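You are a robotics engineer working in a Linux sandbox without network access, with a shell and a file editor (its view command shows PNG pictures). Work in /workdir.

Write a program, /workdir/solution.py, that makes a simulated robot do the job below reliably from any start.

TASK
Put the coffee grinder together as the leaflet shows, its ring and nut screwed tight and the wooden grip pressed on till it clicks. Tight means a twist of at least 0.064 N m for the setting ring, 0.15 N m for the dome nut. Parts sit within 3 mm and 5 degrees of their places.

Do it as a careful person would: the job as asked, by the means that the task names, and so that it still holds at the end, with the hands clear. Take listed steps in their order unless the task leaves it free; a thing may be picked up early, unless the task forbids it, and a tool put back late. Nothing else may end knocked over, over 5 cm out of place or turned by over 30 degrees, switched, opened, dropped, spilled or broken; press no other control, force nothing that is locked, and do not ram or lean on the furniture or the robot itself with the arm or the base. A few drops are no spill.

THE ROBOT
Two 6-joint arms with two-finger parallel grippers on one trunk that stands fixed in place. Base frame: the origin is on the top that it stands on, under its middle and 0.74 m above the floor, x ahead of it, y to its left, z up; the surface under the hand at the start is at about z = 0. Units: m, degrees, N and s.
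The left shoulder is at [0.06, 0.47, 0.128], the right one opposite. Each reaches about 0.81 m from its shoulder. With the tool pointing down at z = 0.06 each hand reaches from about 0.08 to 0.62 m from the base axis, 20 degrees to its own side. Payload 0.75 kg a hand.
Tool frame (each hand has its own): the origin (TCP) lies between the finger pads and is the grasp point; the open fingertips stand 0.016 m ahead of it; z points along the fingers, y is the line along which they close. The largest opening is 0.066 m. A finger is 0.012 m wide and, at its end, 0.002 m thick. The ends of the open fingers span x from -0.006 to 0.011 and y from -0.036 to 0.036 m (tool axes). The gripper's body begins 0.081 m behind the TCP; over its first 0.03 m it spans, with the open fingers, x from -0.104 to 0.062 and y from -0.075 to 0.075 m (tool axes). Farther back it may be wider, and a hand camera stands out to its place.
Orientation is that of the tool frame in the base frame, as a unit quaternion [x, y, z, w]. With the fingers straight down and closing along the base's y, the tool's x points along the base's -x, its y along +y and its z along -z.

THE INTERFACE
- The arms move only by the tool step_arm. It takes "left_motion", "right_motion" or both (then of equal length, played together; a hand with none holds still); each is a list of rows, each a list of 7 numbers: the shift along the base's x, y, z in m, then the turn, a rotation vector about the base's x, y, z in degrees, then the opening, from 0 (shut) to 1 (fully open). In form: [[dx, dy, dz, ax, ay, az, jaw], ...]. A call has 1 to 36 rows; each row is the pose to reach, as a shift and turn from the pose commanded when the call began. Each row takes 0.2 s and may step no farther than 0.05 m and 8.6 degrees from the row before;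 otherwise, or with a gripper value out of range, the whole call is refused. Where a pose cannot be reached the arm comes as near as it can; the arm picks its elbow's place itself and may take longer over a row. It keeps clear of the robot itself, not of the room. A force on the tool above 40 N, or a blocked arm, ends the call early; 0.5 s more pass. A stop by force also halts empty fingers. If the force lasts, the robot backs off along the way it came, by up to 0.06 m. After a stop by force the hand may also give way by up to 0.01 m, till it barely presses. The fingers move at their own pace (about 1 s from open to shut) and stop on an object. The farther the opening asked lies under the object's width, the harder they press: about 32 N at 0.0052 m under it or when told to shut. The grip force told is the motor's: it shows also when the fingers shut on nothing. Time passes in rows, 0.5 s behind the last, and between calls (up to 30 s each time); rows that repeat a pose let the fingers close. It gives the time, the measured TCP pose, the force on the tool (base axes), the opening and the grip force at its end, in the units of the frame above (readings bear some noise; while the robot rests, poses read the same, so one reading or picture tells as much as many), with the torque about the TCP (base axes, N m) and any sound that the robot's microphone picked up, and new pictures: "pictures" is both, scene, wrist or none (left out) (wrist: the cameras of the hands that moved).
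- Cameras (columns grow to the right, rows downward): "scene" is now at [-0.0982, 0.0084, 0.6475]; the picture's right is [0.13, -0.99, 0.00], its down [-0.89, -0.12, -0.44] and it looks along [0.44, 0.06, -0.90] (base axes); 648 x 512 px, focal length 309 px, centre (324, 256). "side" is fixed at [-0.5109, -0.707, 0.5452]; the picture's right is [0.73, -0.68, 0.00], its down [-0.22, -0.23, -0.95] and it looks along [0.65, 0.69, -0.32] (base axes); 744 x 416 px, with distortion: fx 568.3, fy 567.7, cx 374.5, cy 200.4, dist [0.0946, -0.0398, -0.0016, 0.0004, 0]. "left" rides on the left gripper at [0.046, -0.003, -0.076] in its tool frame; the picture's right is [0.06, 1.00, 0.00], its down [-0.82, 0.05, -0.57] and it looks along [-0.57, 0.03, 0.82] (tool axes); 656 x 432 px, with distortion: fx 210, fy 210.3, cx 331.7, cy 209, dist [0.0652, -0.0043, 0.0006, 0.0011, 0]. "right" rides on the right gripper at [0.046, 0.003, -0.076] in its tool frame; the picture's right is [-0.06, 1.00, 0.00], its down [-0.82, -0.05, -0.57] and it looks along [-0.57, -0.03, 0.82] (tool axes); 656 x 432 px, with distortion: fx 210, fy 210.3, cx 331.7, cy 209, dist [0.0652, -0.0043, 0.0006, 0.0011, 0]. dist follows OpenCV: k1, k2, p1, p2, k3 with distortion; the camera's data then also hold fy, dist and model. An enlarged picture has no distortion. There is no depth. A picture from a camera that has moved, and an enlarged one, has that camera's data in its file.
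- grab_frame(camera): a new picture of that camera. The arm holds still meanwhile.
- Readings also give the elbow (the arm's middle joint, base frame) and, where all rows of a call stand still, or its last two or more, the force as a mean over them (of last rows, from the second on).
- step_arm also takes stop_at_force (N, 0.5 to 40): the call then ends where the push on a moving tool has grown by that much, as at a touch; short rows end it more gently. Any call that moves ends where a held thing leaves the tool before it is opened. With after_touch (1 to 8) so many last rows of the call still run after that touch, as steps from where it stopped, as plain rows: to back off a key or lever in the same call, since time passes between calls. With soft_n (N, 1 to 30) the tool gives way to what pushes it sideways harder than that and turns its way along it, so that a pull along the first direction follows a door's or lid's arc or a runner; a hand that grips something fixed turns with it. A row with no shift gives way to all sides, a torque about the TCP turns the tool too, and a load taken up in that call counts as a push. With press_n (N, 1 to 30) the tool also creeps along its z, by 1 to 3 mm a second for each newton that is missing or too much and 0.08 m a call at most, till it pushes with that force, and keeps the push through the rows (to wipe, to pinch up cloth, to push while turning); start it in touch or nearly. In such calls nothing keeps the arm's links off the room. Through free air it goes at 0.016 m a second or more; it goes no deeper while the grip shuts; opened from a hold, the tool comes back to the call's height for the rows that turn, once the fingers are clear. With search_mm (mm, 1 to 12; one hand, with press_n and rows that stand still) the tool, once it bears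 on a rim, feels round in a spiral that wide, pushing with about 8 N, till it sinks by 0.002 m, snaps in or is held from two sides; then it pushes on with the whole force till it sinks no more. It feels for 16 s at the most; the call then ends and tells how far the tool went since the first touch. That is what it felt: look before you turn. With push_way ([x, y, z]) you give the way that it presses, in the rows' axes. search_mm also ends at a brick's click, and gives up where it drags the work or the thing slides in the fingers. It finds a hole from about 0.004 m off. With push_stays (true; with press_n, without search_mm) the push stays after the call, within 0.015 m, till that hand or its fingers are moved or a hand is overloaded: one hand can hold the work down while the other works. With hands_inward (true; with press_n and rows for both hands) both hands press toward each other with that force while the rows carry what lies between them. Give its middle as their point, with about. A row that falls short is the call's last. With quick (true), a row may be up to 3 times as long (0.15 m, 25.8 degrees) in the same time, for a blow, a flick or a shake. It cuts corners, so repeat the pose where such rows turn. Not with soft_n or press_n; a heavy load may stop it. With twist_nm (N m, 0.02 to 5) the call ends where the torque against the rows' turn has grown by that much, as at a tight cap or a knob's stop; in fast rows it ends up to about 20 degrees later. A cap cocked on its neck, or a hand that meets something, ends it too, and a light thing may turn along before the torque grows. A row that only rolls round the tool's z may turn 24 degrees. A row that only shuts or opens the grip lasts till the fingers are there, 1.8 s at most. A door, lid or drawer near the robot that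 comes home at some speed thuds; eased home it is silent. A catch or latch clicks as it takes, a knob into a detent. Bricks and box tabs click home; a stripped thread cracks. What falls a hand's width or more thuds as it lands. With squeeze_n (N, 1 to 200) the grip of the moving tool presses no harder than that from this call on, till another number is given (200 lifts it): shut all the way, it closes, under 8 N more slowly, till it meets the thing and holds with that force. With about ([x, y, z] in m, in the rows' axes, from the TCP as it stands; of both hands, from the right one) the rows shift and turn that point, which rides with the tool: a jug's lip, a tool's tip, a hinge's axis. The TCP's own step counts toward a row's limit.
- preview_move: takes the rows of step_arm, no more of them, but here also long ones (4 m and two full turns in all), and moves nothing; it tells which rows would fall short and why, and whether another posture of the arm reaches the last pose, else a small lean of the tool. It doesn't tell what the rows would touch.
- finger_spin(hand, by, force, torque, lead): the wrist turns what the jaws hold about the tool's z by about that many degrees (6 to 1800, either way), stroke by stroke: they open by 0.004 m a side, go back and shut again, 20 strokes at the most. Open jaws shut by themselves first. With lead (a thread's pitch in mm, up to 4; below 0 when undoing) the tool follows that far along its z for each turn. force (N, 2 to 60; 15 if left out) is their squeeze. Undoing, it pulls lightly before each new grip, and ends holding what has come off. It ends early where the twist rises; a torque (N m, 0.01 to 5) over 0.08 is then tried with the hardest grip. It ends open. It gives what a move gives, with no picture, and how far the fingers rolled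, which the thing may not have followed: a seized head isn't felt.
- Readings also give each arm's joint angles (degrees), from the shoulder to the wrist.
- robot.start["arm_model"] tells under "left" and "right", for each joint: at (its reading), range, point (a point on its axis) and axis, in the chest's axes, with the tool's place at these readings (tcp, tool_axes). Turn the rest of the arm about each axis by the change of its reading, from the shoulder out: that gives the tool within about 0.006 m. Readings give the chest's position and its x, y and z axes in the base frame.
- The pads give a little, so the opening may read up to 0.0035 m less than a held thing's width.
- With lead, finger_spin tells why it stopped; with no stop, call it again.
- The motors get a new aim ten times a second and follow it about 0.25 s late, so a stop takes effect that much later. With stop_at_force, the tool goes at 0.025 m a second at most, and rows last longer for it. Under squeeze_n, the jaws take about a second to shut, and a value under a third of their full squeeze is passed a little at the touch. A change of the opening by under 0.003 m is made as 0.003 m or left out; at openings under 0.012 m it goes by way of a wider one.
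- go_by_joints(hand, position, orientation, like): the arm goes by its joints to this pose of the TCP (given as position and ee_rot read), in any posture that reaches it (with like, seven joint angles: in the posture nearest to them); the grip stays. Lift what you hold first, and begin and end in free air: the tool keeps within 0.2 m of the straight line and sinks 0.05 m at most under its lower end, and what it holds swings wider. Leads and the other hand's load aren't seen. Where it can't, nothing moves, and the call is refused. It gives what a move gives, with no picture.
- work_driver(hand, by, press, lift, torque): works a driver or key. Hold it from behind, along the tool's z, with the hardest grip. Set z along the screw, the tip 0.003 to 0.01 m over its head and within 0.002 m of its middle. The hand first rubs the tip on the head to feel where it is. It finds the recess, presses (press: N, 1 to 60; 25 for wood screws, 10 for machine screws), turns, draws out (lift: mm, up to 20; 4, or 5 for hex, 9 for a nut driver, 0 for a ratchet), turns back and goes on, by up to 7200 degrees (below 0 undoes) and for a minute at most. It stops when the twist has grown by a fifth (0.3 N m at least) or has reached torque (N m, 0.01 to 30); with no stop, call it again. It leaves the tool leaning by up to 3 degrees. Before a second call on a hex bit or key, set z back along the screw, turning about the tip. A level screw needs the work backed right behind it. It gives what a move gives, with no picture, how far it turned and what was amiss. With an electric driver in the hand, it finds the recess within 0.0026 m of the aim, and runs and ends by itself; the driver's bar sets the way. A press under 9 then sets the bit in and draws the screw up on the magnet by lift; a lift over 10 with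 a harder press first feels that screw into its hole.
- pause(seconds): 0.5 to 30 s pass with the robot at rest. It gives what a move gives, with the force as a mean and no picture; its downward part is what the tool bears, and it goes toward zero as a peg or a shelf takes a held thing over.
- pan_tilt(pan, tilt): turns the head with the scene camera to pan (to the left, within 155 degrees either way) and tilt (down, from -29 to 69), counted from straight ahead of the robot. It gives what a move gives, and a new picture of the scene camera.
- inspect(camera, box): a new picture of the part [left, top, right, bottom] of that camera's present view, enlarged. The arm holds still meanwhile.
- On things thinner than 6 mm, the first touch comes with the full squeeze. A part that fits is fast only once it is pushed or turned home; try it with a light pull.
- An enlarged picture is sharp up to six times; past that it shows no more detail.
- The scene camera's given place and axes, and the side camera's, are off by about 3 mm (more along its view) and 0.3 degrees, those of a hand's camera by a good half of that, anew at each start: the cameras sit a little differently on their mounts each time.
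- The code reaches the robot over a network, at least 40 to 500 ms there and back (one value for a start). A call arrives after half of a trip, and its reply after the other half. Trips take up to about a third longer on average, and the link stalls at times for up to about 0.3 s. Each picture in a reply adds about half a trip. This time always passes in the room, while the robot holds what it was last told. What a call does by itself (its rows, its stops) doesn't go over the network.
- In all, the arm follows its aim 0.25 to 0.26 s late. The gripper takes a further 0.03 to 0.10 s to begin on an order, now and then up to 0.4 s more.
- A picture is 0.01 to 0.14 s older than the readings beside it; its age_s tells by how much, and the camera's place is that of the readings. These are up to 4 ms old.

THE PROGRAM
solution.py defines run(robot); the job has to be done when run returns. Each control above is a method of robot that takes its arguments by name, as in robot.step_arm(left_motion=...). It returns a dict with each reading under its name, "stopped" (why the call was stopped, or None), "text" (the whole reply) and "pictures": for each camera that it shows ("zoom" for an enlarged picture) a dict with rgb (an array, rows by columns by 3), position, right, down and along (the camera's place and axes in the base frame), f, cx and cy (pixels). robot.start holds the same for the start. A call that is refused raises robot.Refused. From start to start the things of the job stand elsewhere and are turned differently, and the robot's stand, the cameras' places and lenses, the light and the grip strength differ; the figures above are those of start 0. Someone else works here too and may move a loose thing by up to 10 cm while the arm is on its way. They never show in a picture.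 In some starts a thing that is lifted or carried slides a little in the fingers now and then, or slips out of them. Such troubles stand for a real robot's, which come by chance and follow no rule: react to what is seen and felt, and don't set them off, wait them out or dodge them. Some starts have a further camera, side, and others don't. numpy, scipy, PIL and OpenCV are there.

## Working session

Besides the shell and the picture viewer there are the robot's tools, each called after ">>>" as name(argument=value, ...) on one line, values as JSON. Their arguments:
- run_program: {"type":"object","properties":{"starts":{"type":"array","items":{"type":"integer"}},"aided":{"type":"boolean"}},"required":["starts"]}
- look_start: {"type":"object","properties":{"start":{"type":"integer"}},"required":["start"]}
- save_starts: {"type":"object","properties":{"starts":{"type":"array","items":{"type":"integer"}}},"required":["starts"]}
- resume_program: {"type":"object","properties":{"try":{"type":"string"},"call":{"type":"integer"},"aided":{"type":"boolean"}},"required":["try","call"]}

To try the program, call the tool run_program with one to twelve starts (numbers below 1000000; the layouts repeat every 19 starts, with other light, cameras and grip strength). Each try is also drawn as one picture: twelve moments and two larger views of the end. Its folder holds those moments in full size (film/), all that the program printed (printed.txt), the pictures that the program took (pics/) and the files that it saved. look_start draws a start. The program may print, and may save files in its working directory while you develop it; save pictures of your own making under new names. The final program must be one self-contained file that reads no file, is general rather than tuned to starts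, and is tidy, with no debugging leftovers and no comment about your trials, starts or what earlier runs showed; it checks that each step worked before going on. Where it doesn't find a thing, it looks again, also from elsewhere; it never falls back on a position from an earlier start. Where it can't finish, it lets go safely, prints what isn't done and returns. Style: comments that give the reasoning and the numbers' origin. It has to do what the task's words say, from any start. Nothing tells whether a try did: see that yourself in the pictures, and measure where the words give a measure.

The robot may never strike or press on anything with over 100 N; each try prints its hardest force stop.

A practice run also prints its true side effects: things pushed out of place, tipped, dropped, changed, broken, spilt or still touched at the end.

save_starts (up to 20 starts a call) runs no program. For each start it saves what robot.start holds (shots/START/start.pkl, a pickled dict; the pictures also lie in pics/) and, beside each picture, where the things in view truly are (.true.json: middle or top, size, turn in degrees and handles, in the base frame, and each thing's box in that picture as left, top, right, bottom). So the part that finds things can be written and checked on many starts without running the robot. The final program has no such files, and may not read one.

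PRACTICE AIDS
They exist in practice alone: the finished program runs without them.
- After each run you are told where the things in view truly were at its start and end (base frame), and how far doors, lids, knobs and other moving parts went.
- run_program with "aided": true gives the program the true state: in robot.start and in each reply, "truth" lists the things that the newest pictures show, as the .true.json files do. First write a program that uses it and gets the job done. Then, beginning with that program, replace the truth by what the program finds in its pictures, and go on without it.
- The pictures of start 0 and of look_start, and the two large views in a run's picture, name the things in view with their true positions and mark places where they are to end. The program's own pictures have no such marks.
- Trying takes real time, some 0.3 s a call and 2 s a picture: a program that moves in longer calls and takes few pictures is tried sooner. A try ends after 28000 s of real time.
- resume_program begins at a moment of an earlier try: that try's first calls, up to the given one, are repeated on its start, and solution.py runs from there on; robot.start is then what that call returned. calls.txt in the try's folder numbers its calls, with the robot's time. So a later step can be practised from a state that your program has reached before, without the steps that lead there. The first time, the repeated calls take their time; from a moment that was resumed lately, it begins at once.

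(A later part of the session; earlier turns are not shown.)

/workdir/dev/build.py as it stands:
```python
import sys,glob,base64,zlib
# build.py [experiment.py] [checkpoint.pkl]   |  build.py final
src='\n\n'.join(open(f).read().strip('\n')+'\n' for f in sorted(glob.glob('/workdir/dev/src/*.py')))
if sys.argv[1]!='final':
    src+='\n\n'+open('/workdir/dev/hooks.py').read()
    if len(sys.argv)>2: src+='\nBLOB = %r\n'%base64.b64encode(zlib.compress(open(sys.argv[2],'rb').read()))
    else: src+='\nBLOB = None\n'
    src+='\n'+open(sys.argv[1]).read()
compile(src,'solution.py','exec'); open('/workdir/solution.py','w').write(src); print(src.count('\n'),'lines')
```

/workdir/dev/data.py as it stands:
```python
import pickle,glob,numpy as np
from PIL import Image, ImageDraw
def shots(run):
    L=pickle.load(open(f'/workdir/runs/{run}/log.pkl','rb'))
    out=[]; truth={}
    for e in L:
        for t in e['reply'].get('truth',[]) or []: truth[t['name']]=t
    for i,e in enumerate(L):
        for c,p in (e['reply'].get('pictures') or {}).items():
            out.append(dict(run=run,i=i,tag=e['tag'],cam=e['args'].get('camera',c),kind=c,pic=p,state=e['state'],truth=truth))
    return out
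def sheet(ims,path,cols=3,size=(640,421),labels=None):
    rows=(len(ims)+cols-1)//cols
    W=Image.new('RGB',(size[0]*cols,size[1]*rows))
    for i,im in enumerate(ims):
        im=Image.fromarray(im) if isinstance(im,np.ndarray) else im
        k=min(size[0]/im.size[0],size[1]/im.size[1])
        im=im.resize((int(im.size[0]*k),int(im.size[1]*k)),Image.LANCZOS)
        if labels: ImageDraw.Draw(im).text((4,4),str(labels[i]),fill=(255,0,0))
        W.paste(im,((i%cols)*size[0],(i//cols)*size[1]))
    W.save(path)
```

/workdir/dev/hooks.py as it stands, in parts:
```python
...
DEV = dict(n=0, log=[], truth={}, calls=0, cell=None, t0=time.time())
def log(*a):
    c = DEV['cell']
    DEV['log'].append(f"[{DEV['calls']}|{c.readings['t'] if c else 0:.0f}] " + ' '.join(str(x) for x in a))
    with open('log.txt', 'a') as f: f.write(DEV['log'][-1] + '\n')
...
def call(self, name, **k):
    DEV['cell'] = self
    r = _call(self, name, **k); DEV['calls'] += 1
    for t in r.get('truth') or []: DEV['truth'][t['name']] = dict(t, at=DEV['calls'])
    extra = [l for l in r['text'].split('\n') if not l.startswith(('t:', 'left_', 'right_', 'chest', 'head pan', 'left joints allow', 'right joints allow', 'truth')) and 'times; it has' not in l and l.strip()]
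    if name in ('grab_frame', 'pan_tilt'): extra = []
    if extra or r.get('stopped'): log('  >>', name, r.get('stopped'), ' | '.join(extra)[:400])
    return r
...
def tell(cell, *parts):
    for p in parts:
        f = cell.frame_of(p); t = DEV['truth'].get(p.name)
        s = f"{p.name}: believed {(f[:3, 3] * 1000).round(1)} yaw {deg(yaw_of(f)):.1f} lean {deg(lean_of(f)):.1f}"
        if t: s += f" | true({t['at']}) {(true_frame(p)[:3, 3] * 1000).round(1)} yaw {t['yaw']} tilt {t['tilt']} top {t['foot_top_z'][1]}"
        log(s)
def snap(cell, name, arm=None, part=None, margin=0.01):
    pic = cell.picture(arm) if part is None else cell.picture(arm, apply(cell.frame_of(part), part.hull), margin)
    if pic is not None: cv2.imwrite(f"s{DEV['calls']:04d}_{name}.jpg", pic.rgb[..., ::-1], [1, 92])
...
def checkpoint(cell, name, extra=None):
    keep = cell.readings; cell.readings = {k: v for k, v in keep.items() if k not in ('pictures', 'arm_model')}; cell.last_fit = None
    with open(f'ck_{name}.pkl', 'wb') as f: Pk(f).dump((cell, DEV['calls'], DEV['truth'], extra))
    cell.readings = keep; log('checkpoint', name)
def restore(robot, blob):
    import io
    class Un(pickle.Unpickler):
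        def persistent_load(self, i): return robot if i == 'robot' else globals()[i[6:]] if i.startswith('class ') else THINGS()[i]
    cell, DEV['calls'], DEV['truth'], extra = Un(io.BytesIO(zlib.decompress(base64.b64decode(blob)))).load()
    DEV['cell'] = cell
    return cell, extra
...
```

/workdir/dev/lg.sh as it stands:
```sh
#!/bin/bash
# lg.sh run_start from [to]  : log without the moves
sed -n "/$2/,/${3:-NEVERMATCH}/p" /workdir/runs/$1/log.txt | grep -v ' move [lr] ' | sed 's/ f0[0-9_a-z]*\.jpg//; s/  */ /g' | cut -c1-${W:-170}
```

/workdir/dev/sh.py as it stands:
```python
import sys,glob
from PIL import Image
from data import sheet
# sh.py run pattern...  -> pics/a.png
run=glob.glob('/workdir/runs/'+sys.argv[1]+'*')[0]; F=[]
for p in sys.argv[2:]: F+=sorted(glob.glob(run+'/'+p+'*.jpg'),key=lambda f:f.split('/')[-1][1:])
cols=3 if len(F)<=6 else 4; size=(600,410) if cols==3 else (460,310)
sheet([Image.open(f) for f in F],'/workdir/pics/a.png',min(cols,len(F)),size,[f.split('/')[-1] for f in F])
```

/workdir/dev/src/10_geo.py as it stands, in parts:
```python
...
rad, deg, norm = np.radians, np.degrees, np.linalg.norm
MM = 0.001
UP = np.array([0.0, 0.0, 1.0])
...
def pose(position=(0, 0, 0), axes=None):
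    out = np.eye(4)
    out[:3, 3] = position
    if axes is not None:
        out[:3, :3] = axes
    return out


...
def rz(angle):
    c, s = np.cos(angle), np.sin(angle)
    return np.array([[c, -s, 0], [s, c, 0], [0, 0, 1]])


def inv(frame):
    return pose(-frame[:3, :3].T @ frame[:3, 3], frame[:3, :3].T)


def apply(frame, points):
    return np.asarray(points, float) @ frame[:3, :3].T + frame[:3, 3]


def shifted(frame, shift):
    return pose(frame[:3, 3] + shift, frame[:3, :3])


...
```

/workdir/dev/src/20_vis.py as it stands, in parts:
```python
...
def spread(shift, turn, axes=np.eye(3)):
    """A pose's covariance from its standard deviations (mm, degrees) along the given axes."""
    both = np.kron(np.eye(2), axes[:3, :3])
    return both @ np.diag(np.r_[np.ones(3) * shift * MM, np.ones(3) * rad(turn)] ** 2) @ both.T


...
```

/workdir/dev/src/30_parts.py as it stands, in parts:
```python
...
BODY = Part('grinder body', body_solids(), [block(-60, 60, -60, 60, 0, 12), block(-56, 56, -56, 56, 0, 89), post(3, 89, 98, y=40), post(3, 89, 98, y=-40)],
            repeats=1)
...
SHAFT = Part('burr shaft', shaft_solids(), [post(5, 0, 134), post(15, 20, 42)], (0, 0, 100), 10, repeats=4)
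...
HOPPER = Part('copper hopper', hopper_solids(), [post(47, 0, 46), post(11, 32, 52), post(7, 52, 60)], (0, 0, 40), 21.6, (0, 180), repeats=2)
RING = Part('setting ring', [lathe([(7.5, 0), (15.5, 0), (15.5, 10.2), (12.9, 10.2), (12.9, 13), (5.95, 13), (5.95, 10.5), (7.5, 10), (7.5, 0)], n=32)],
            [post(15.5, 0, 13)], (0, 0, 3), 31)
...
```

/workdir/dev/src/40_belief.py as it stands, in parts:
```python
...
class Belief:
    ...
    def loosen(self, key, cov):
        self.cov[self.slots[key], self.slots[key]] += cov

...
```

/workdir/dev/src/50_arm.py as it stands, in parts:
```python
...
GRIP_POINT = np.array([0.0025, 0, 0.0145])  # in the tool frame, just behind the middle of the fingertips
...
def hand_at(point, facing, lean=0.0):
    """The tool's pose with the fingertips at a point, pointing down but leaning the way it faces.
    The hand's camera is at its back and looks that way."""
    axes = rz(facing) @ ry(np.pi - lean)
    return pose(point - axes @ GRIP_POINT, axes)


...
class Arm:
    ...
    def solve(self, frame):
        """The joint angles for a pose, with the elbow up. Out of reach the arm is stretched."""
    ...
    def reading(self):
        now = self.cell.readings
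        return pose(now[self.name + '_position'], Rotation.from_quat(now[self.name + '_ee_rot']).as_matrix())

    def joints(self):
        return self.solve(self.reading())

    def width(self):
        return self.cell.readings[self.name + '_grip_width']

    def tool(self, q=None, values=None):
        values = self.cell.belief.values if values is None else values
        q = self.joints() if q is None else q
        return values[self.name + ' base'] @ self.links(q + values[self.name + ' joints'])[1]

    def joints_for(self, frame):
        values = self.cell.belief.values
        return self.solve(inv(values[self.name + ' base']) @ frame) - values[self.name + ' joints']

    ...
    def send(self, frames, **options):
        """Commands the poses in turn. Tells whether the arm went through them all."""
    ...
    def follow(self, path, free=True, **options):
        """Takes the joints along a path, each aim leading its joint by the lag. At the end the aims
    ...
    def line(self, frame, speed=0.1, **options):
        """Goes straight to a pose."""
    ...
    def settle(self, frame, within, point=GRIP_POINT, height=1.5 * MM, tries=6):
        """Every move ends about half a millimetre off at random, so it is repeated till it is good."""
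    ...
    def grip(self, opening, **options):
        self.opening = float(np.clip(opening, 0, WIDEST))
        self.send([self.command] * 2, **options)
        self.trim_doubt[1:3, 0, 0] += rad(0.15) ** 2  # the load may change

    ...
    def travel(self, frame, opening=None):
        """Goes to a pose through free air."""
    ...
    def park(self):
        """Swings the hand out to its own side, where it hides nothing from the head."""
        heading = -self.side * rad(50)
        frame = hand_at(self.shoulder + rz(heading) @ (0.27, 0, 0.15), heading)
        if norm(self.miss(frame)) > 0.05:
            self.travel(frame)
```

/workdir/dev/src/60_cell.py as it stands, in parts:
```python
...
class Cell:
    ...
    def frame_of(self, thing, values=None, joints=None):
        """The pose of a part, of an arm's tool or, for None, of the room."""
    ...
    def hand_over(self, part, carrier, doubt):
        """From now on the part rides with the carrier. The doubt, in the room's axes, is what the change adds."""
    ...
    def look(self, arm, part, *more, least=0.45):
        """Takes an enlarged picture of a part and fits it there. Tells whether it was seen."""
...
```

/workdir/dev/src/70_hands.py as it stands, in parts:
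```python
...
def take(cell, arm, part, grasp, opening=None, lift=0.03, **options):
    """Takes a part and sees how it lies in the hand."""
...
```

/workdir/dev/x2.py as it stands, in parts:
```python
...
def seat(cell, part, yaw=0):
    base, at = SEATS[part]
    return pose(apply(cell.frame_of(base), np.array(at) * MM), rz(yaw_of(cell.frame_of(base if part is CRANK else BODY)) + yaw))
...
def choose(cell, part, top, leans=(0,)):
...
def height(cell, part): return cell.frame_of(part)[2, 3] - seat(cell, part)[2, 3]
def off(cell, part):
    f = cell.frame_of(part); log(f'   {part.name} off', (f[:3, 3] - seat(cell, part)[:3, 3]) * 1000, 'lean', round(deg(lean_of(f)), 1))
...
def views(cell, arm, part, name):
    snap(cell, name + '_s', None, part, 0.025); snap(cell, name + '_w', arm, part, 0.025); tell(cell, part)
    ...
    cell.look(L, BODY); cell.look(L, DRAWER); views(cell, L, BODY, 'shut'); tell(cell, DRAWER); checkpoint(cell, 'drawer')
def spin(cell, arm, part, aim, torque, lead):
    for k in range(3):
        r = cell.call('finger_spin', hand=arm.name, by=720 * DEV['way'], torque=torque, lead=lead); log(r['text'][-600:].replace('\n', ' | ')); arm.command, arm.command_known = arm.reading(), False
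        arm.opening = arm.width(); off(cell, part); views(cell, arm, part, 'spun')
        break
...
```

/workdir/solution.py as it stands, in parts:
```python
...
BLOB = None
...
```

View /workdir/start0/pics/000_scene.png

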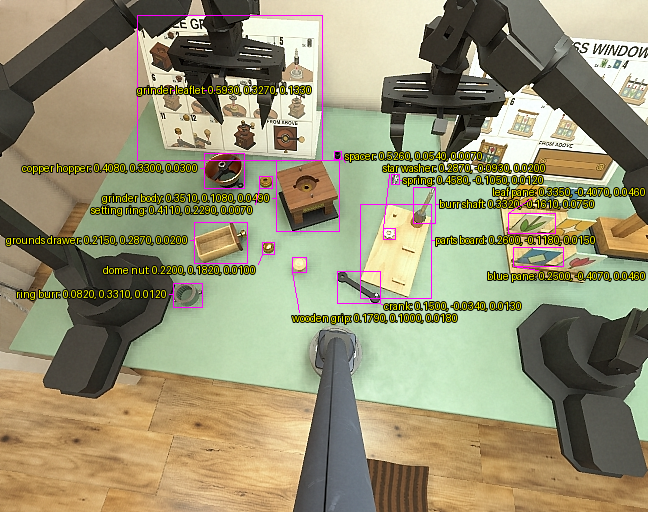

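```bash
cd /workdir/dev; python3 - <<'E'
s=open('x2.py').read()
lib=s[:s.index('def spin(')]
open('xl2.py','w').write(lib)
open('x4.py','w').write(lib+'''
def spin(cell, arm, part, torque, lead, n=3, by=360, **k):
    for i in range(n):
        r = cell.call('finger_spin', hand=arm.name, by=by, torque=torque, lead=lead, **k); log(r['text'].replace('\\n', ' | ')); arm.command, arm.command_known = arm.reading(), False
        arm.opening = arm.width(); off(cell, part); views(cell, arm, part, 'spun'); tell(cell, SHAFT); log(DEV['truth'][part.name])
@guarded
def run(robot):
    cell, _ = restore(robot, BLOB)
    arm, g, yaw = choose(cell, RING, 0.07)
    part = RING
    for a in cell.arms:
        if a is not arm: a.park()
    take(cell, arm, part, g, lift=0.035); views(cell, arm, part, 'held')
    def aim(up): return shifted(seat(cell, part, yaw) @ inv(cell.belief.values[part]), UP * up)
    clear = 0.047
    arm.travel(shifted(aim(clear + 0.018), -aim(0)[:3, 0] * 0.02))
    cell.belief.loosen(part, spread([1, 0.3, 1.5], [1, 2.5, 2.5])); cell.look(arm, part); tell(cell, part)
    for t in (HOPPER, SHAFT): cell.look(arm, t)
    arm.line(aim(clear + 0.004)); arm.settle(aim(clear + 0.004), 0.7 * MM, point=cell.belief.values[part][:3, 3], tries=4)
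    views(cell, arm, part, 'over'); off(cell, part)
    h = height(cell, part)
    while h > -0.005:
        arm.line(aim(h - 0.006), speed=0.03, free=False); off(cell, part)
        moved, h = h - height(cell, part), height(cell, part)
        if moved < 0.002: break
    views(cell, arm, part, 'down'); checkpoint(cell, 'ringdown')
    spin(cell, arm, part, 0.1, 1.0, 4)
    checkpoint(cell, 'ringspun')
''')
E
python3 build.py x4.py ../runs/016_start35/ck_hopper.pkl
```

```text
1337 lines
```

>>> resume_program(try="016_start35", call=205, aided=true)

```text
start 35: the program ran to its end; ended at 583 s after 45 calls; force stops 0; side effects: none; picture: runs/017_start35/film.png
truly, at the start (base frame, m): grinder body middle [0.201, -0.012, 0.049], turned 126.0 degrees; grounds drawer middle [0.361, 0.254, 0.02], turned -6.0 degrees; ring burr middle [0.144, 0.231, 0.012], turned 45.0 degrees; burr shaft middle [0.511, -0.099, 0.075], turned -62.0 degrees; spring middle [0.353, -0.353, 0.012], turned 171.0 degrees; copper hopper middle [0.403, 0.083, 0.03], turned 58.0 degrees; star washer middle [0.433, -0.079, 0.02], turned -62.0 degrees; spacer middle [0.424, -0.326, 0.007], turned 47.0 degrees; crank middle [0.332, -0.229, 0.017], turned 88.0 degrees; setting ring middle [0.239, 0.181, 0.007], turned 14.0 degrees; dome nut middle [0.477, -0.278, 0.01], turned 26.0 degrees; wooden grip middle [0.192, -0.266, 0.018], turned -45.0 degrees; parts board middle [0.429, -0.115, 0.015], turned -62.0 degrees; grinder leaflet middle [0.596, 0.244, 0.133], turned -88.0 degrees; leaf pane middle [0.335, -0.507, 0.046], turned -90.0 degrees; blue pane middle [0.25, -0.507, 0.046], turned -90.0 degrees
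truly, at the end (base frame, m): grinder body middle [0.201, -0.012, 0.049], turned 126.0 degrees; grounds drawer middle [0.361, 0.254, 0.02], turned -6.0 degrees; ring burr middle [0.144, 0.232, 0.012], turned 45.0 degrees; burr shaft middle [0.201, -0.012, 0.121], turned -70.0 degrees; spring middle [0.201, -0.011, 0.11], turned 107.0 degrees; copper hopper middle [0.201, -0.011, 0.119], turned -54.0 degrees; star washer middle [0.43, -0.081, 0.02], turned -62.0 degrees; spacer middle [0.424, -0.326, 0.007], turned 47.0 degrees; crank middle [0.33, -0.23, 0.017], turned 91.0 degrees; setting ring middle [0.201, -0.011, 0.149], turned 85.0 degrees; dome nut middle [0.477, -0.278, 0.01], turned 26.0 degrees; wooden grip middle [0.192, -0.266, 0.018], turned -45.0 degrees; tulip pane middle [0.25, -0.593, 0.046], turned -90.0 degrees; amber pane middle [0.335, -0.593, 0.046], turned -90.0 degrees; blue pane middle [0.25, -0.507, 0.046], turned -90.0 degrees; parts board middle [0.426, -0.117, 0.015], turned -62.0 degrees
truly, parts that move: hall door turns from 0 (shut) to 100 (open) degrees: 69 at the start, 69 to 69 on the way, 69 at the end
calls 250 real 860
```

```bash
cd /workdir/dev; W=330 ./lg.sh 017_start35 'fit' | grep -v '^.*t: .*left_position'; grep -c . ../runs/017_start35/log.txt; grep 'finger_spin' ../runs/017_start35/log.txt | cut -c1-500;  python3 sh.py 017_start35 's*over' 's*down' 's*spun'
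```

```text
[209|335] fit left setting ring 0.71 chi 0 sd 0.6 d [-0.1 -0. 0.1] [ 0. 0. -0.]
[217|346] fit left setting ring 0.67 chi 0 sd 1.0 d [ 0.2 0.1 -0.1] [0.3 0.2 0.1]
[219|346] setting ring: believed [239.2 182.1 35.5] yaw 13.9 lean 0.2 | true(219) [239. 182. 35.] yaw 14.0 tilt 0 top 0.048
[221|351] fit left setting ring 0.69 chi 0 sd 0.8 d [ 0. -0. -0.1] [ 0.3 0.2 -0.3]
[221|351] setting ring: believed [210.5 -30.2 206.6] yaw 6.2 lean 0.5 | true(221) [211. -30. 206.] yaw 6.0 tilt 0 top 0.219
[222|351] fit left copper hopper 0.76 chi 1 sd 0.4 d [-0.1 -0.3 -0.2] [-0.1 -0.1 0.1]
[223|351] fit left burr shaft 0.53 chi 2 sd 0.5 d [-0. -0.5 0.3] [-0.3 0.3 -0.3]
[228|356] setting ring: believed [201.6 -11.6 192.1] yaw 6.0 lean 0.0 | true(228) [202. -12. 192.] yaw 5.0 tilt 1 top 0.205
[228|356] setting ring off [ 0.13 -0.06 49.8 ] lean 0.0
[229|358] setting ring off [ 0.04 0.12 43.11] lean 0.0
[230|360] setting ring off [ 0.73 -0.86 36.58] lean 0.2
[231|361] setting ring off [ 0.46 -0.55 29.7 ] lean 0.2
[232|363] setting ring off [ 0.27 -0.06 23. ] lean 0.2
[233|364] setting ring off [-0.08 1.03 14.3 ] lean 0.3
[234|366] setting ring off [0.08 0.2 8.91] lean 0.1
[235|368] setting ring off [-0.48 0.62 2.36] lean 0.1
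[236|369] setting ring off [-0.51 -0.15 1.83] lean 0.5
[238|369] setting ring: believed [201. -11.7 144.1] yaw 5.8 lean 0.5 | true(238) [201. -12. 144.] yaw 5.0 tilt 0 top 0.157
[238|369] checkpoint ringdown
[239|435] >> finger_spin the grip shut on nothing fingers rolled: 283.0 | strokes: 3 | stopped: the grip shut on nothing
[239|435] setting ring off [ 2.05 -7.28 15.21] lean 3.5
[241|435] setting ring: believed [203.5 -18.8 157.5] yaw -175.3 lean 3.5 | true(241) [201. -12. 143.] yaw 80.0 tilt 0 top 0.156
[241|435] burr shaft: believed [200. -10.9 54.4] yaw 36.6 lean 0.6 | true(241) [201. -12. 54.] yaw 41.0 tilt 0 top 0.188
[241|435] {'name': 'setting ring', 'centre': [0.201, -0.012, 0.149], 'size': [0.032, 0.03, 0.013], 'yaw': 80.0, 'tilt': 0, 'foot_top_z': [0.143, 0.156], 'at': 241}
[242|476] >> finger_spin the arm has no room for the strokes fingers rolled: 163.0 | strokes: 5 | stopped: the arm has no room for the strokes
[242|476] setting ring off [-0.01 -2.85 14.51] lean 3.5
[244|476] setting ring: believed [201.5 -14.4 156.8] yaw -167.6 lean 3.5 | true(244) [200. -12. 143.] yaw 85.0 tilt 0 top 0.156
[244|476] burr shaft: believed [200. -10.9 54.4] yaw 36.6 lean 0.6 | true(244) [201. -12. 54.] yaw -100.0 tilt 0 top 0.188
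[244|476] {'name': 'setting ring', 'centre': [0.2, -0.012, 0.149], 'size': [0.032, 0.03, 0.013], 'yaw': 85.0, 'tilt': 0, 'foot_top_z': [0.143, 0.156], 'at': 244}
[245|517] >> finger_spin None fingers rolled: 360.0 | strokes: 5
[245|517] setting ring off [ 1.81 -0.04 23.88] lean 3.1
[247|517] setting ring: believed [203.3 -11.6 166.2] yaw -105.6 lean 3.1 | true(247) [200. -11. 143.] yaw 85.0 tilt 0 top 0.156
[247|517] burr shaft: believed [200. -10.9 54.4] yaw 36.6 lean 0.6 | true(247) [201. -12. 54.] yaw -102.0 tilt 0 top 0.188
[247|517] {'name': 'setting ring', 'centre': [0.2, -0.011, 0.149], 'size': [0.032, 0.03, 0.013], 'yaw': 85.0, 'tilt': 0, 'foot_top_z': [0.143, 0.156], 'at': 247}
[248|582] >> finger_spin None fingers rolled: 334.0 | strokes: 6
[248|582] setting ring off [-0.2 -1.7 21.4] lean 3.5
[250|582] setting ring: believed [201.3 -13.2 163.7] yaw -158.2 lean 3.5 | true(250) [201. -11. 143.] yaw 85.0 tilt 0 top 0.156
[250|582] burr shaft: believed [200. -10.9 54.4] yaw 36.6 lean 0.6 | true(250) [201. -12. 54.] yaw -70.0 tilt 0 top 0.188
[250|582] {'name': 'setting ring', 'centre': [0.201, -0.011, 0.149], 'size': [0.032, 0.03, 0.013], 'yaw': 85.0, 'tilt': 0, 'foot_top_z': [0.143, 0.156], 'at': 250}
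[250|582] checkpoint ringspun
63
[239|435]   >> finger_spin the grip shut on nothing fingers rolled: 283.0 | strokes: 3 | stopped: the grip shut on nothing
[242|476]   >> finger_spin the arm has no room for the strokes fingers rolled: 163.0 | strokes: 5 | stopped: the arm has no room for the strokes
[245|517]   >> finger_spin None fingers rolled: 360.0 | strokes: 5
[248|582]   >> finger_spin None fingers rolled: 334.0 | strokes: 6
```

View /workdir/pics/a.png

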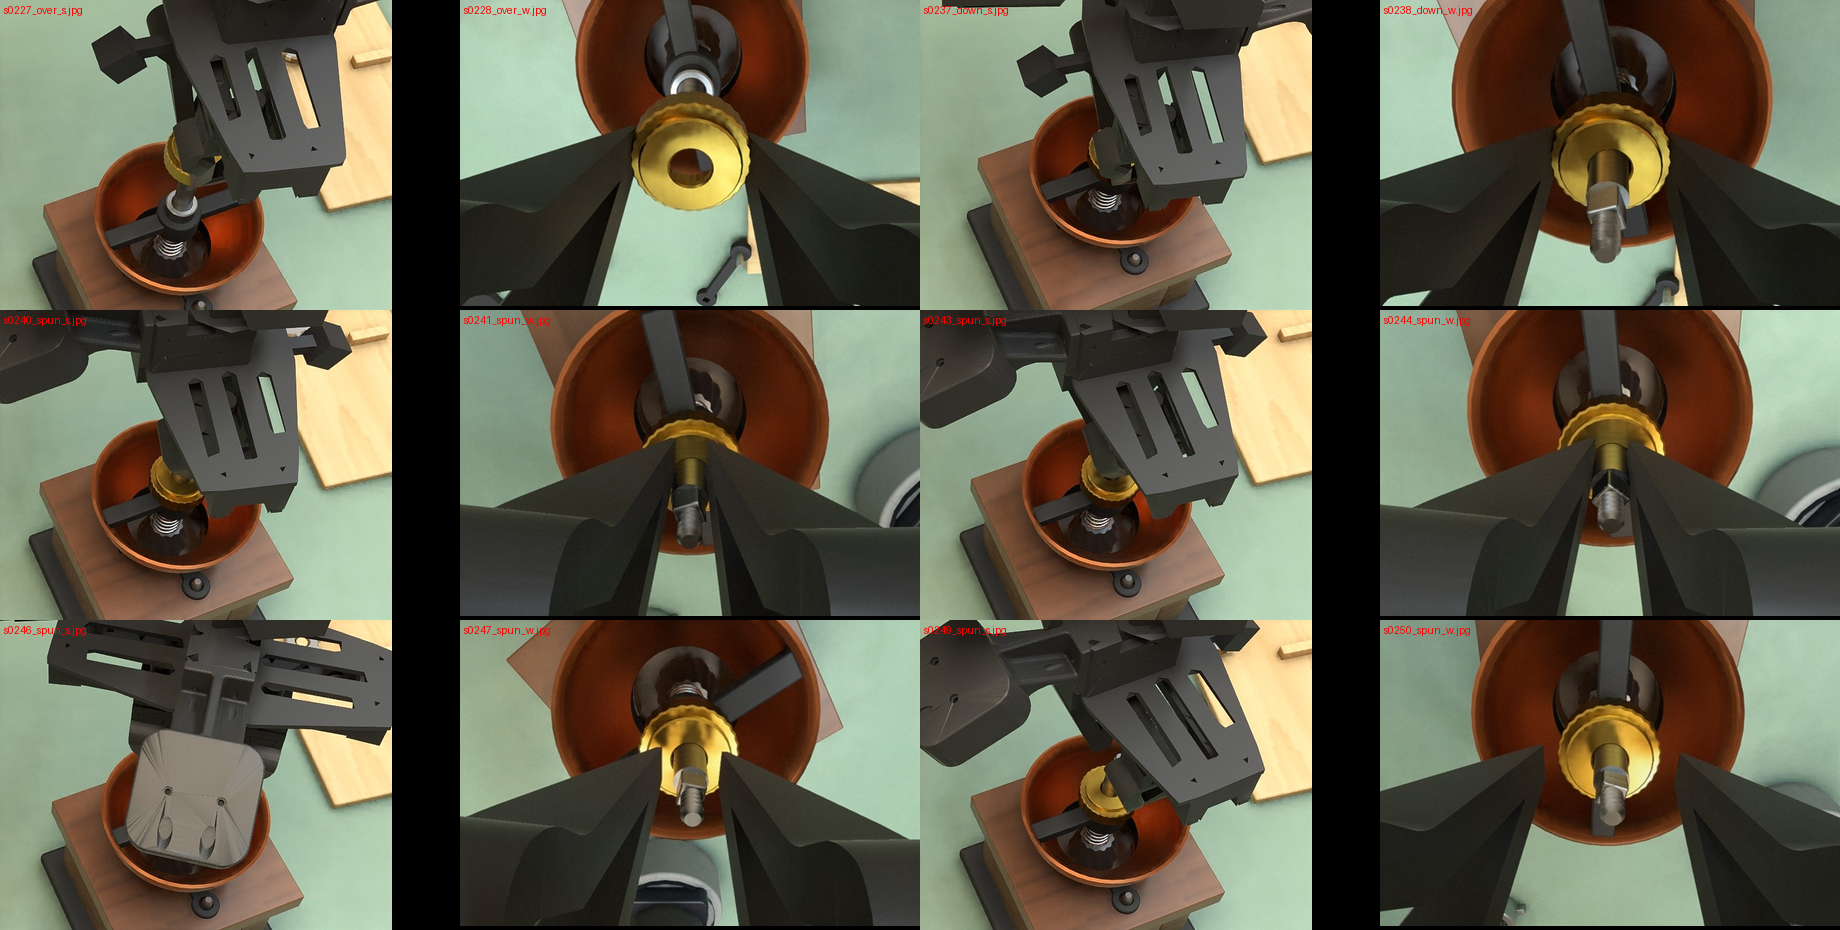

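```bash
cd /workdir/dev; python3 - <<'E'
lib=open('xl2.py').read()
open('xl4.py','w').write(lib+'''
def tq(arm, tag):
    r = DEV['cell'].readings; q = arm.joints(); qc = arm.solve(arm.command)
    log(tag, 'q6', round(deg(q[5]) * arm.side, 1), 'lag', round(deg(qc[5] - q[5]) * arm.side, 2), 'T', r[arm.name + '_wrist_torque'], 'F', r[arm.name + '_contact_force'], 'w', r[arm.name + '_grip_width'], r[arm.name + '_grip_force'], 'tool', apply(arm.tool(), (0, 0, 0.0145)) * 1000)
def roll(arm, to, rate, **opt):
    q = arm.joints(); now = arm.side * q[5]; n = int(abs(to - now) / rad(rate)) + 1
    return arm.follow([np.r_[q[:5], arm.side * a] for a in np.linspace(now, to, n + 1)[1:]], free=False, **opt)
def axis_pose(cell, arm, part, up, q6):
    f = cell.frame_of(part); p = f[:3, 3] + UP * up
    t = hand_at(p, 0); t[:3, 3] = p + UP * GRIP_POINT[2]
    return t @ pose(axes=rz(q6 - arm.side * arm.joints_for(t)[5]))
def truth(cell, part, *more):
    cell.call('grab_frame', camera='scene')
    for p in (part, *more):
        t = DEV['truth'][p.name]; log('    truth', p.name, t['centre'], t['yaw'], t['tilt'], t['foot_top_z'], t['at'] == DEV['calls'])
''')
open('x4.py','w').write(open('xl4.py').read()+'''
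@guarded
def run(robot):
    cell, _ = restore(robot, BLOB); arm = cell.left; part = RING
    cell.hand_over(part, HOPPER, spread(0.3, 0.5)); arm.grip(0.04); tq(arm, 'open')
    for stroke in range(4):
        roll(arm, rad(-140), 8); tq(arm, 'back')
        cell.belief.loosen(part, spread([0.1, 0.1, 1], 0.1)); cell.look(arm, part); tell(cell, part)
        t = axis_pose(cell, arm, part, 0.004, rad(-140)); arm.line(t); arm.settle(t, 0.7 * MM, np.array([0, 0, 0.0145]), height=1 * MM); tq(arm, 'set')
        arm.grip(0, squeeze_n=10); tq(arm, 'shut'); snap(cell, 'shut', arm, part, 0.02)
        stop = False
        for to in (-70, 0, 70, 140):
            ok = roll(arm, rad(to), 6, twist_nm=0.06); tq(arm, 'rolled'); truth(cell, part, SHAFT)
            if not ok: stop = True; break
        if stop: break
        arm.grip(0.04)
    checkpoint(cell, 'ringspun')
    for k in range(8):
        arm.send([arm.command @ pose(axes=rz(rad(1.5)))] * 3); tq(arm, 'more'); truth(cell, part)
    snap(cell, 'end', arm, part, 0.02)
''')
E
python3 build.py x4.py ../runs/017_start35/ck_ringdown.pkl; sed -n '30,36p' ../runs/017_start35/calls.txt;  tail -3 ../runs/017_start35/calls.txt
```

```text
1344 lines
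30 67.0 s step_arm
31 72.0 s step_arm
32 72.1 s inspect
33 73.8 s step_arm
34 75.4 s step_arm
35 76.8 s step_arm
36 78.2 s step_arm
248 582.4 s finger_spin
249 582.4 s inspect
250 582.5 s inspect
```

>>> resume_program(try="017_start35", call=238, aided=true)

```text
start 35: the program ran to its end; ended at 502 s after 84 calls; force stops 0; side effects: wh gr setting is still touched; picture: runs/018_start35/film.png
truly, at the start (base frame, m): grinder body middle [0.201, -0.012, 0.049], turned 126.0 degrees; grounds drawer middle [0.361, 0.254, 0.02], turned -6.0 degrees; ring burr middle [0.144, 0.231, 0.012], turned 45.0 degrees; burr shaft middle [0.511, -0.099, 0.075], turned -62.0 degrees; spring middle [0.353, -0.353, 0.012], turned 171.0 degrees; copper hopper middle [0.403, 0.083, 0.03], turned 58.0 degrees; star washer middle [0.433, -0.079, 0.02], turned -62.0 degrees; spacer middle [0.424, -0.326, 0.007], turned 47.0 degrees; crank middle [0.332, -0.229, 0.017], turned 88.0 degrees; setting ring middle [0.239, 0.181, 0.007], turned 14.0 degrees; dome nut middle [0.477, -0.278, 0.01], turned 26.0 degrees; wooden grip middle [0.192, -0.266, 0.018], turned -45.0 degrees; parts board middle [0.429, -0.115, 0.015], turned -62.0 degrees; grinder leaflet middle [0.596, 0.244, 0.133], turned -88.0 degrees; leaf pane middle [0.335, -0.507, 0.046], turned -90.0 degrees; blue pane middle [0.25, -0.507, 0.046], turned -90.0 degrees
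truly, at the end (base frame, m): grinder body middle [0.201, -0.012, 0.049], turned 126.0 degrees; grounds drawer middle [0.361, 0.254, 0.02], turned -6.0 degrees; ring burr middle [0.144, 0.232, 0.012], turned 45.0 degrees; burr shaft middle [0.201, -0.012, 0.121], turned 41.0 degrees; spring middle [0.2, -0.012, 0.11], turned -143.0 degrees; copper hopper middle [0.201, -0.012, 0.119], turned -55.0 degrees; star washer middle [0.43, -0.081, 0.02], turned -62.0 degrees; spacer middle [0.424, -0.326, 0.007], turned 47.0 degrees; crank middle [0.33, -0.23, 0.017], turned 91.0 degrees; setting ring middle [0.201, -0.012, 0.146], turned 5.0 degrees; dome nut middle [0.477, -0.278, 0.01], turned 26.0 degrees; wooden grip middle [0.192, -0.266, 0.018], turned -45.0 degrees; tulip pane middle [0.25, -0.593, 0.046], turned -90.0 degrees; amber pane middle [0.335, -0.593, 0.046], turned -90.0 degrees; parts board middle [0.426, -0.117, 0.015], turned -62.0 degrees; blue pane middle [0.25, -0.507, 0.046], turned -90.0 degrees
calls 322 real 280
```

```bash
cd /workdir/dev; W=230 ./lg.sh 018_start35 'open'
```

```text
[239|371] open q6 -7.3 lag -0.0 T [0.1, -0.01, 0.01] F [0.3, -1.4, 0.7] w 0.0399 0.0 tool [202.15 -14.57 146.76]
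[240|375] back q6 -139.9 lag -0.03 T [0.14, 0.03, 0.03] F [2.2, -5.9, 2.6] w 0.0399 0.0 tool [201.61 -15.52 147.24]
[241|375] fit left setting ring 0.62 chi 1 sd 0.6 d [-0.3 -0.4 0.2] [ 0.1 -0. 0.2]
[241|375] setting ring: believed [201.1 -11.9 143.8] yaw 5.6 lean 0.6 | true(241) [201. -12. 144.] yaw 5.0 tilt 0 top 0.157
[245|381] set q6 -140.1 lag 0.12 T [0.03, -0.01, -0.03] F [0.9, -0.5, -0.7] w 0.0399 0.0 tool [201.07 -11.76 146.83]
[246|383] shut q6 -140.2 lag 0.25 T [0.14, -0.01, 0.02] F [0.3, -6.6, 2.1] w 0.0315 9.2 tool [200.95 -11.98 146.43]
[248|386] rolled q6 -70.0 lag 0.06 T [0.03, -0.01, 0.01] F [1.1, -4.1, 0.2] w 0.0315 8.7 tool [200.64 -11.57 146.14]
[249|386] truth setting ring [0.201, -0.011, 0.15] -66.0 0 [0.143, 0.156] True
[249|386] truth burr shaft [0.201, -0.012, 0.121] 41.0 0 [0.054, 0.188] True
[250|390] rolled q6 -0.2 lag 0.2 T [0.08, 0.06, 0.04] F [-0.5, -2.5, 0.4] w 0.0315 8.9 tool [200.39 -11.05 146.37]
[251|390] truth setting ring [0.201, -0.011, 0.15] -136.0 1 [0.143, 0.157] True
[251|390] truth burr shaft [0.201, -0.011, 0.121] 41.0 1 [0.054, 0.188] True
[252|394] rolled q6 70.0 lag 0.02 T [0.05, 0.01, 0.04] F [0.0, -2.2, -0.8] w 0.0315 9.3 tool [200.72 -11.22 146.77]
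[253|394] truth setting ring [0.201, -0.011, 0.15] 154.0 1 [0.144, 0.157] True
[253|394] truth burr shaft [0.201, -0.012, 0.121] 41.0 0 [0.054, 0.188] True
[254|398] rolled q6 139.7 lag 0.31 T [-0.07, 0.01, 0.06] F [-1.1, 0.7, -0.6] w 0.0315 8.6 tool [200.01 -10.29 145.8 ]
[255|398] truth setting ring [0.2, -0.01, 0.15] 84.0 1 [0.143, 0.157] True
[255|398] truth burr shaft [0.201, -0.011, 0.121] 41.0 1 [0.054, 0.188] True
[258|408] back q6 -140.2 lag 0.23 T [0.14, 0.01, -0.03] F [0.0, -2.0, -0.2] w 0.0403 0.1 tool [199.37 -9.36 146.24]
[259|408] fit left setting ring 0.53 chi 0 sd 0.4 d [ 0.2 0. -0.2] [-0. 0.2 -0.1]
[259|408] setting ring: believed [201. -11.9 144. ] yaw 5.8 lean 0.5 | true(259) [201. -11. 143.] yaw 84.0 tilt 0 top 0.156
[262|412] set q6 -140.0 lag 0.02 T [-0.11, -0.01, 0.0] F [-0.6, 1.6, -1.0] w 0.0403 0.0 tool [200.72 -11.89 148.23]
[263|414] shut q6 -140.0 lag 0.02 T [0.16, 0.06, 0.01] F [0.6, -4.7, 3.6] w 0.0315 7.9 tool [200.72 -11.89 148.73]
[265|418] rolled q6 -70.0 lag 0.03 T [0.12, 0.04, 0.03] F [-1.1, 1.2, -0.3] w 0.0315 8.2 tool [200.7 -11.29 149.54]
[266|418] truth setting ring [0.201, -0.011, 0.15] 15.0 1 [0.143, 0.157] True
[266|418] truth burr shaft [0.201, -0.012, 0.121] 41.0 0 [0.054, 0.188] True
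[267|422] rolled q6 -0.1 lag 0.1 T [0.13, 0.02, -0.01] F [0.2, -2.7, -0.7] w 0.0315 8.4 tool [201.02 -11.4 149.82]
[268|422] truth setting ring [0.201, -0.012, 0.15] -55.0 1 [0.143, 0.157] True
[268|422] truth burr shaft [0.201, -0.012, 0.121] 41.0 0 [0.054, 0.188] True
[269|426] rolled q6 69.9 lag 0.1 T [0.16, 0.01, 0.0] F [1.1, -3.4, -1.4] w 0.0315 8.0 tool [201.38 -11.69 149.11]
[270|426] truth setting ring [0.201, -0.012, 0.15] -125.0 1 [0.143, 0.156] True
[270|426] truth burr shaft [0.201, -0.012, 0.121] 41.0 0 [0.054, 0.188] True
[271|430] rolled q6 139.9 lag 0.1 T [-0.07, -0.04, 0.02] F [-1.1, 5.5, -5.6] w 0.0315 8.1 tool [201.07 -11.5 148.01]
[272|430] truth setting ring [0.201, -0.011, 0.148] 166.0 0 [0.142, 0.155] True
[272|430] truth burr shaft [0.201, -0.012, 0.121] 41.0 0 [0.054, 0.188] True
[275|440] back q6 -140.3 lag 0.24 T [0.08, 0.05, -0.04] F [2.0, -5.9, 2.7] w 0.0403 0.2 tool [201.53 -12.03 148.37]
[276|440] fit left setting ring 0.52 chi 2 sd 0.4 d [ 0.2 -0.7 0.9] [ 0.1 -0.1 -0.1]
[276|440] setting ring: believed [200.9 -12. 142.9] yaw 5.8 lean 0.6 | true(276) [201. -11. 141.] yaw 166.0 tilt 0 top 0.154
[277|442] set q6 -139.9 lag -0.16 T [0.12, 0.02, -0.03] F [1.0, -3.3, 1.1] w 0.0403 0.0 tool [201.5 -12.33 146.74]
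[278|443] shut q6 -139.9 lag -0.14 T [0.12, 0.02, 0.0] F [-0.1, -1.9, 1.1] w 0.0304 8.7 tool [200.88 -12.35 146.83]
[280|447] rolled q6 -70.2 lag 0.09 T [0.08, -0.01, 0.0] F [-0.4, 3.3, 0.6] w 0.0301 8.5 tool [200.65 -11.82 147.06]
[281|447] truth setting ring [0.201, -0.012, 0.148] 98.0 0 [0.141, 0.155] True
[281|447] truth burr shaft [0.201, -0.012, 0.121] 41.0 0 [0.054, 0.188] True
[282|450] rolled q6 -0.2 lag 0.16 T [0.16, 0.03, 0.02] F [1.4, -5.3, 3.2] w 0.0301 8.6 tool [200.97 -12.04 146.74]
[283|450] truth setting ring [0.201, -0.012, 0.148] 29.0 1 [0.141, 0.154] True
[283|450] truth burr shaft [0.201, -0.012, 0.121] 41.0 0 [0.054, 0.188] True
[284|454] rolled q6 69.8 lag 0.11 T [0.13, 0.06, 0.03] F [0.4, -6.6, 7.0] w 0.0301 8.2 tool [201.11 -11.84 146.13]
[285|454] truth setting ring [0.201, -0.012, 0.147] -41.0 0 [0.141, 0.154] True
[285|454] truth burr shaft [0.201, -0.012, 0.121] 41.0 0 [0.054, 0.188] True
[286|458] rolled q6 139.8 lag 0.18 T [0.19, 0.05, 0.02] F [1.1, -7.1, 3.5] w 0.0301 8.0 tool [200.83 -11.34 145.83]
[287|458] truth setting ring [0.201, -0.011, 0.147] -111.0 0 [0.14, 0.153] True
[287|458] truth burr shaft [0.201, -0.012, 0.121] 41.0 0 [0.054, 0.188] True
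[290|468] back q6 -140.3 lag 0.22 T [0.15, 0.03, -0.03] F [1.5, -4.0, 2.3] w 0.0403 0.0 tool [200.9 -11.38 145.72]
[291|468] fit left setting ring 0.49 chi 2 sd 0.4 d [ 0.3 -0.7 0.8] [0. 0. 0.]
[291|468] setting ring: believed [200.8 -12. 141.8] yaw 5.8 lean 0.6 | true(291) [201. -11. 140.] yaw -111.0 tilt 0 top 0.153
[295|474] set q6 -139.8 lag -0.15 T [0.07, 0.04, -0.03] F [-0.4, 1.2, -1.1] w 0.0403 0.1 tool [200.54 -11.84 146.76]
[296|476] shut q6 -139.8 lag -0.21 T [-0.14, -0.02, 0.0] F [-0.2, 0.4, -0.1] w 0.0304 9.5 tool [200.71 -12.73 145.61]
[298|482] rolled q6 -70.0 lag -0.03 T [0.13, 0.08, 0.0] F [0.1, -3.6, 1.3] w 0.0304 8.8 tool [199.88 -12.45 145.21]
[299|482] truth setting ring [0.201, -0.012, 0.147] 180.0 0 [0.14, 0.153] True
[299|482] truth burr shaft [0.201, -0.012, 0.121] 41.0 0 [0.054, 0.188] True
[300|486] rolled q6 -0.4 lag 0.34 T [0.19, 0.08, 0.03] F [1.5, -4.3, 4.2] w 0.0304 8.8 tool [200.02 -11.42 145.22]
[301|486] truth setting ring [0.201, -0.013, 0.146] 109.0 0 [0.14, 0.153] True
[301|486] truth burr shaft [0.201, -0.012, 0.121] 41.0 0 [0.054, 0.188] True
[302|489] rolled q6 69.7 lag 0.25 T [0.08, 0.0, -0.02] F [-0.2, 0.8, 0.3] w 0.0304 9.2 tool [200.82 -10.42 144.93]
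[303|489] truth setting ring [0.2, -0.011, 0.146] 39.0 0 [0.14, 0.153] True
[303|489] truth burr shaft [0.201, -0.012, 0.121] 41.0 0 [0.054, 0.188] True
[304|491] >> step_arm stopped in row 5 (left hand): the torque grew by the amount asked; the commanded pose is now the measured one stopped in row 5 (left hand): the torque grew by the amount asked; the commanded pose is now the m
[304|491] rolled q6 93.9 lag -0.0 T [0.04, 0.07, 0.0] F [-0.2, 1.3, -0.5] w 0.0304 8.7 tool [201.36 -10.85 144.7 ]
[305|491] truth setting ring [0.2, -0.011, 0.146] 15.0 0 [0.139, 0.153] True
[305|491] truth burr shaft [0.201, -0.012, 0.121] 41.0 0 [0.054, 0.188] True
[305|491] checkpoint ringspun
[306|493] more q6 95.1 lag 0.33 T [0.23, 0.02, 0.04] F [1.8, -4.6, 3.3] w 0.0304 9.2 tool [201.44 -11.05 144.7 ]
[307|493] truth setting ring [0.2, -0.011, 0.146] 14.0 0 [0.139, 0.152] True
[308|494] more q6 96.1 lag 0.79 T [0.06, -0.01, 0.14] F [1.0, -0.7, -0.4] w 0.0304 9.1 tool [201.44 -11.06 144.7 ]
[309|494] truth setting ring [0.201, -0.011, 0.146] 13.0 0 [0.139, 0.152] True
[310|495] more q6 97.6 lag 0.8 T [0.05, 0.01, 0.16] F [0.0, 0.0, 0.4] w 0.0304 8.7 tool [201.66 -11.16 144.79]
[311|495] truth setting ring [0.201, -0.011, 0.146] 11.0 0 [0.139, 0.153] True
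[312|496] more q6 98.9 lag 1.02 T [0.09, -0.02, 0.13] F [-0.4, 0.9, -1.4] w 0.0304 8.6 tool [201.65 -11.26 144.79]
[313|496] truth setting ring [0.201, -0.011, 0.146] 10.0 0 [0.139, 0.152] True
[314|498] more q6 100.5 lag 0.92 T [0.21, 0.08, 0.13] F [0.7, -6.6, 6.1] w 0.0304 8.6 tool [201.87 -11.5 144.46]
[315|498] truth setting ring [0.201, -0.012, 0.146] 9.0 0 [0.139, 0.152] True
[316|499] more q6 102.0 lag 0.88 T [-0.22, -0.09, 0.11] F [-1.9, 3.8, 0.4] w 0.0304 8.6 tool [201.62 -11.08 144.89]
[317|499] truth setting ring [0.2, -0.011, 0.146] 8.0 1 [0.139, 0.153] True
[318|500] more q6 103.6 lag 0.8 T [0.15, 0.04, 0.16] F [1.8, -5.3, 3.6] w 0.0304 9.3 tool [201.74 -11.18 144.78]
[319|500] truth setting ring [0.201, -0.011, 0.146] 6.0 1 [0.139, 0.153] True
[320|502] more q6 105.3 lag 0.56 T [0.21, 0.05, 0.1] F [2.1, -6.2, 4.1] w 0.0304 9.1 tool [202.05 -11.51 144.66]
[321|502] truth setting ring [0.201, -0.012, 0.146] 5.0 0 [0.139, 0.152] True
```

```bash
cd /workdir/dev; python3 - <<'E'
open('x4.py','w').write(open('xl4.py').read()+'''
def tq2(arm, tag):
    r = DEV['cell'].readings; q = arm.joints(); qc = arm.solve(arm.command); truth_ = DEV['truth']
    T = r[arm.name + '_wrist_torque'][2]; w = r[arm.name + '_grip_force']
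    DEV['cell'].call('grab_frame', camera='scene')
    log(tag, 'q6', round(deg(q[5]) * arm.side, 1), 'lag', round(deg(qc[5] - q[5]) * arm.side, 2), 'T', T, w, 'ring', truth_[RING.name]['yaw'], truth_[RING.name]['foot_top_z'], 'hop', truth_[HOPPER.name]['yaw'], 'body', truth_[BODY.name]['yaw'], 'shaft', truth_[SHAFT.name]['foot_top_z'])
@guarded
def run(robot):
    cell, _ = restore(robot, BLOB); arm = cell.left; part = RING
    for k in range(6):
        arm.send([arm.command @ pose(axes=rz(rad(5)))] * 4); tq2(arm, 'more9')
    arm.grip(0, squeeze_n=20)
    for k in range(6):
        arm.send([arm.command @ pose(axes=rz(rad(2.5)))] * 4); tq2(arm, 'more20')
    arm.grip(0, squeeze_n=200)
    for k in range(6):
        arm.send([arm.command @ pose(axes=rz(rad(2.5)))] * 4); tq2(arm, 'more32')
''')
E
python3 build.py x4.py ../runs/018_start35/ck_ringspun.pkl
```

```text
1341 lines
```

>>> resume_program(try="018_start35", call=305, aided=true)

```text
start 35: the program ran to its end; ended at 523 s after 38 calls; force stops 0; side effects: wh gr shaft is still touched; wh gr setting is still touched; picture: runs/019_start35/film.png
truly, at the start (base frame, m): grinder body middle [0.201, -0.012, 0.049], turned 126.0 degrees; grounds drawer middle [0.361, 0.254, 0.02], turned -6.0 degrees; ring burr middle [0.144, 0.231, 0.012], turned 45.0 degrees; burr shaft middle [0.511, -0.099, 0.075], turned -62.0 degrees; spring middle [0.353, -0.353, 0.012], turned 171.0 degrees; copper hopper middle [0.403, 0.083, 0.03], turned 58.0 degrees; star washer middle [0.433, -0.079, 0.02], turned -62.0 degrees; spacer middle [0.424, -0.326, 0.007], turned 47.0 degrees; crank middle [0.332, -0.229, 0.017], turned 88.0 degrees; setting ring middle [0.239, 0.181, 0.007],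 turned 14.0 degrees; dome nut middle [0.477, -0.278, 0.01], turned 26.0 degrees; wooden grip middle [0.192, -0.266, 0.018], turned -45.0 degrees; parts board middle [0.429, -0.115, 0.015], turned -62.0 degrees; grinder leaflet middle [0.596, 0.244, 0.133], turned -88.0 degrees; leaf pane middle [0.335, -0.507, 0.046], turned -90.0 degrees; blue pane middle [0.25, -0.507, 0.046], turned -90.0 degrees
truly, at the end (base frame, m): grinder body middle [0.199, -0.01, 0.05], turned 124.0 degrees; grounds drawer middle [0.361, 0.254, 0.02], turned -6.0 degrees; ring burr middle [0.144, 0.232, 0.012], turned 45.0 degrees; burr shaft middle [0.196, -0.007, 0.122], turned 39.0 degrees; spring middle [0.196, -0.007, 0.111], turned -144.0 degrees; copper hopper middle [0.196, -0.007, 0.122], turned -56.0 degrees; star washer middle [0.43, -0.081, 0.02], turned -62.0 degrees; spacer middle [0.424, -0.326, 0.007], turned 47.0 degrees; crank middle [0.33, -0.23, 0.017], turned 91.0 degrees; setting ring middle [0.195, -0.005, 0.149], turned 62.0 degrees; dome nut middle [0.477, -0.278, 0.01], turned 26.0 degrees; wooden grip middle [0.192, -0.266, 0.018], turned -45.0 degrees; tulip pane middle [0.25, -0.593, 0.046], turned -90.0 degrees; amber pane middle [0.335, -0.593, 0.046], turned -90.0 degrees; parts board middle [0.426, -0.117, 0.015], turned -62.0 degrees; blue pane middle [0.25, -0.507, 0.046], turned -90.0 degrees
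calls 343 real 238
```

```bash
cd /workdir/dev; W=230 ./lg.sh 019_start35 'more'
```

```text
[307|493] more9 q6 98.3 lag 0.63 T 0.1 8.7 ring 10.0 [0.139, 0.152] hop -55.0 body 126.0 shaft [0.054, 0.188]
[309|494] more9 q6 103.3 lag 0.62 T 0.17 9.1 ring 6.0 [0.139, 0.153] hop -55.0 body 126.0 shaft [0.054, 0.188]
[311|496] more9 q6 108.2 lag 0.73 T 0.16 9.8 ring 4.0 [0.139, 0.154] hop -55.0 body 126.0 shaft [0.054, 0.188]
[313|497] more9 q6 113.3 lag 0.63 T 0.12 10.6 ring 4.0 [0.139, 0.154] hop -55.0 body 126.0 shaft [0.054, 0.188]
[315|499] more9 q6 118.5 lag 0.36 T 0.05 9.1 ring 5.0 [0.139, 0.154] hop -55.0 body 126.0 shaft [0.054, 0.189]
[317|501] more9 q6 123.8 lag 0.07 T 0.05 8.9 ring 5.0 [0.139, 0.155] hop -54.0 body 126.0 shaft [0.054, 0.189]
[320|504] more20 q6 125.6 lag 0.83 T 0.21 17.9 ring 5.0 [0.139, 0.155] hop -54.0 body 126.0 shaft [0.054, 0.189]
[322|505] more20 q6 127.9 lag 1.03 T 0.17 18.4 ring 5.0 [0.139, 0.155] hop -55.0 body 126.0 shaft [0.054, 0.189]
[324|507] more20 q6 130.5 lag 0.86 T 0.2 17.8 ring 4.0 [0.14, 0.156] hop -55.0 body 126.0 shaft [0.054, 0.189]
[326|509] more20 q6 132.9 lag 1.04 T 0.24 19.9 ring 4.0 [0.14, 0.156] hop -56.0 body 125.0 shaft [0.054, 0.189]
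[327|511] >> step_arm stopped in row 4 (left hand): the held thing left the tool; the commanded pose is now the measured one stopped in row 4 (left hand): the held thing left the tool; the commanded pose is now the measured one
[328|511] more20 q6 136.8 lag -0.0 T -0.01 16.3 ring 20.0 [0.141, 0.158] hop -55.0 body 124.0 shaft [0.055, 0.191]
[330|513] more20 q6 139.1 lag 0.22 T 0.01 25.8 ring 37.0 [0.141, 0.158] hop -55.0 body 124.0 shaft [0.055, 0.192]
[333|515] more32 q6 141.6 lag 0.26 T 0.08 25.7 ring 64.0 [0.14, 0.157] hop -55.0 body 124.0 shaft [0.054, 0.189]
[335|517] more32 q6 143.9 lag 0.4 T 0.09 25.7 ring 63.0 [0.14, 0.157] hop -56.0 body 124.0 shaft [0.054, 0.189]
[337|518] more32 q6 146.3 lag 0.58 T 0.11 26.3 ring 63.0 [0.14, 0.157] hop -56.0 body 124.0 shaft [0.054, 0.189]
[339|520] more32 q6 148.9 lag 0.46 T 0.08 26.0 ring 63.0 [0.14, 0.156] hop -56.0 body 124.0 shaft [0.054, 0.19]
[341|521] more32 q6 151.8 lag 0.06 T 0.06 26.1 ring 62.0 [0.14, 0.157] hop -56.0 body 124.0 shaft [0.054, 0.19]
[343|523] more32 q6 154.0 lag 0.3 T 0.04 25.4 ring 62.0 [0.14, 0.157] hop -56.0 body 124.0 shaft [0.054, 0.19]
```

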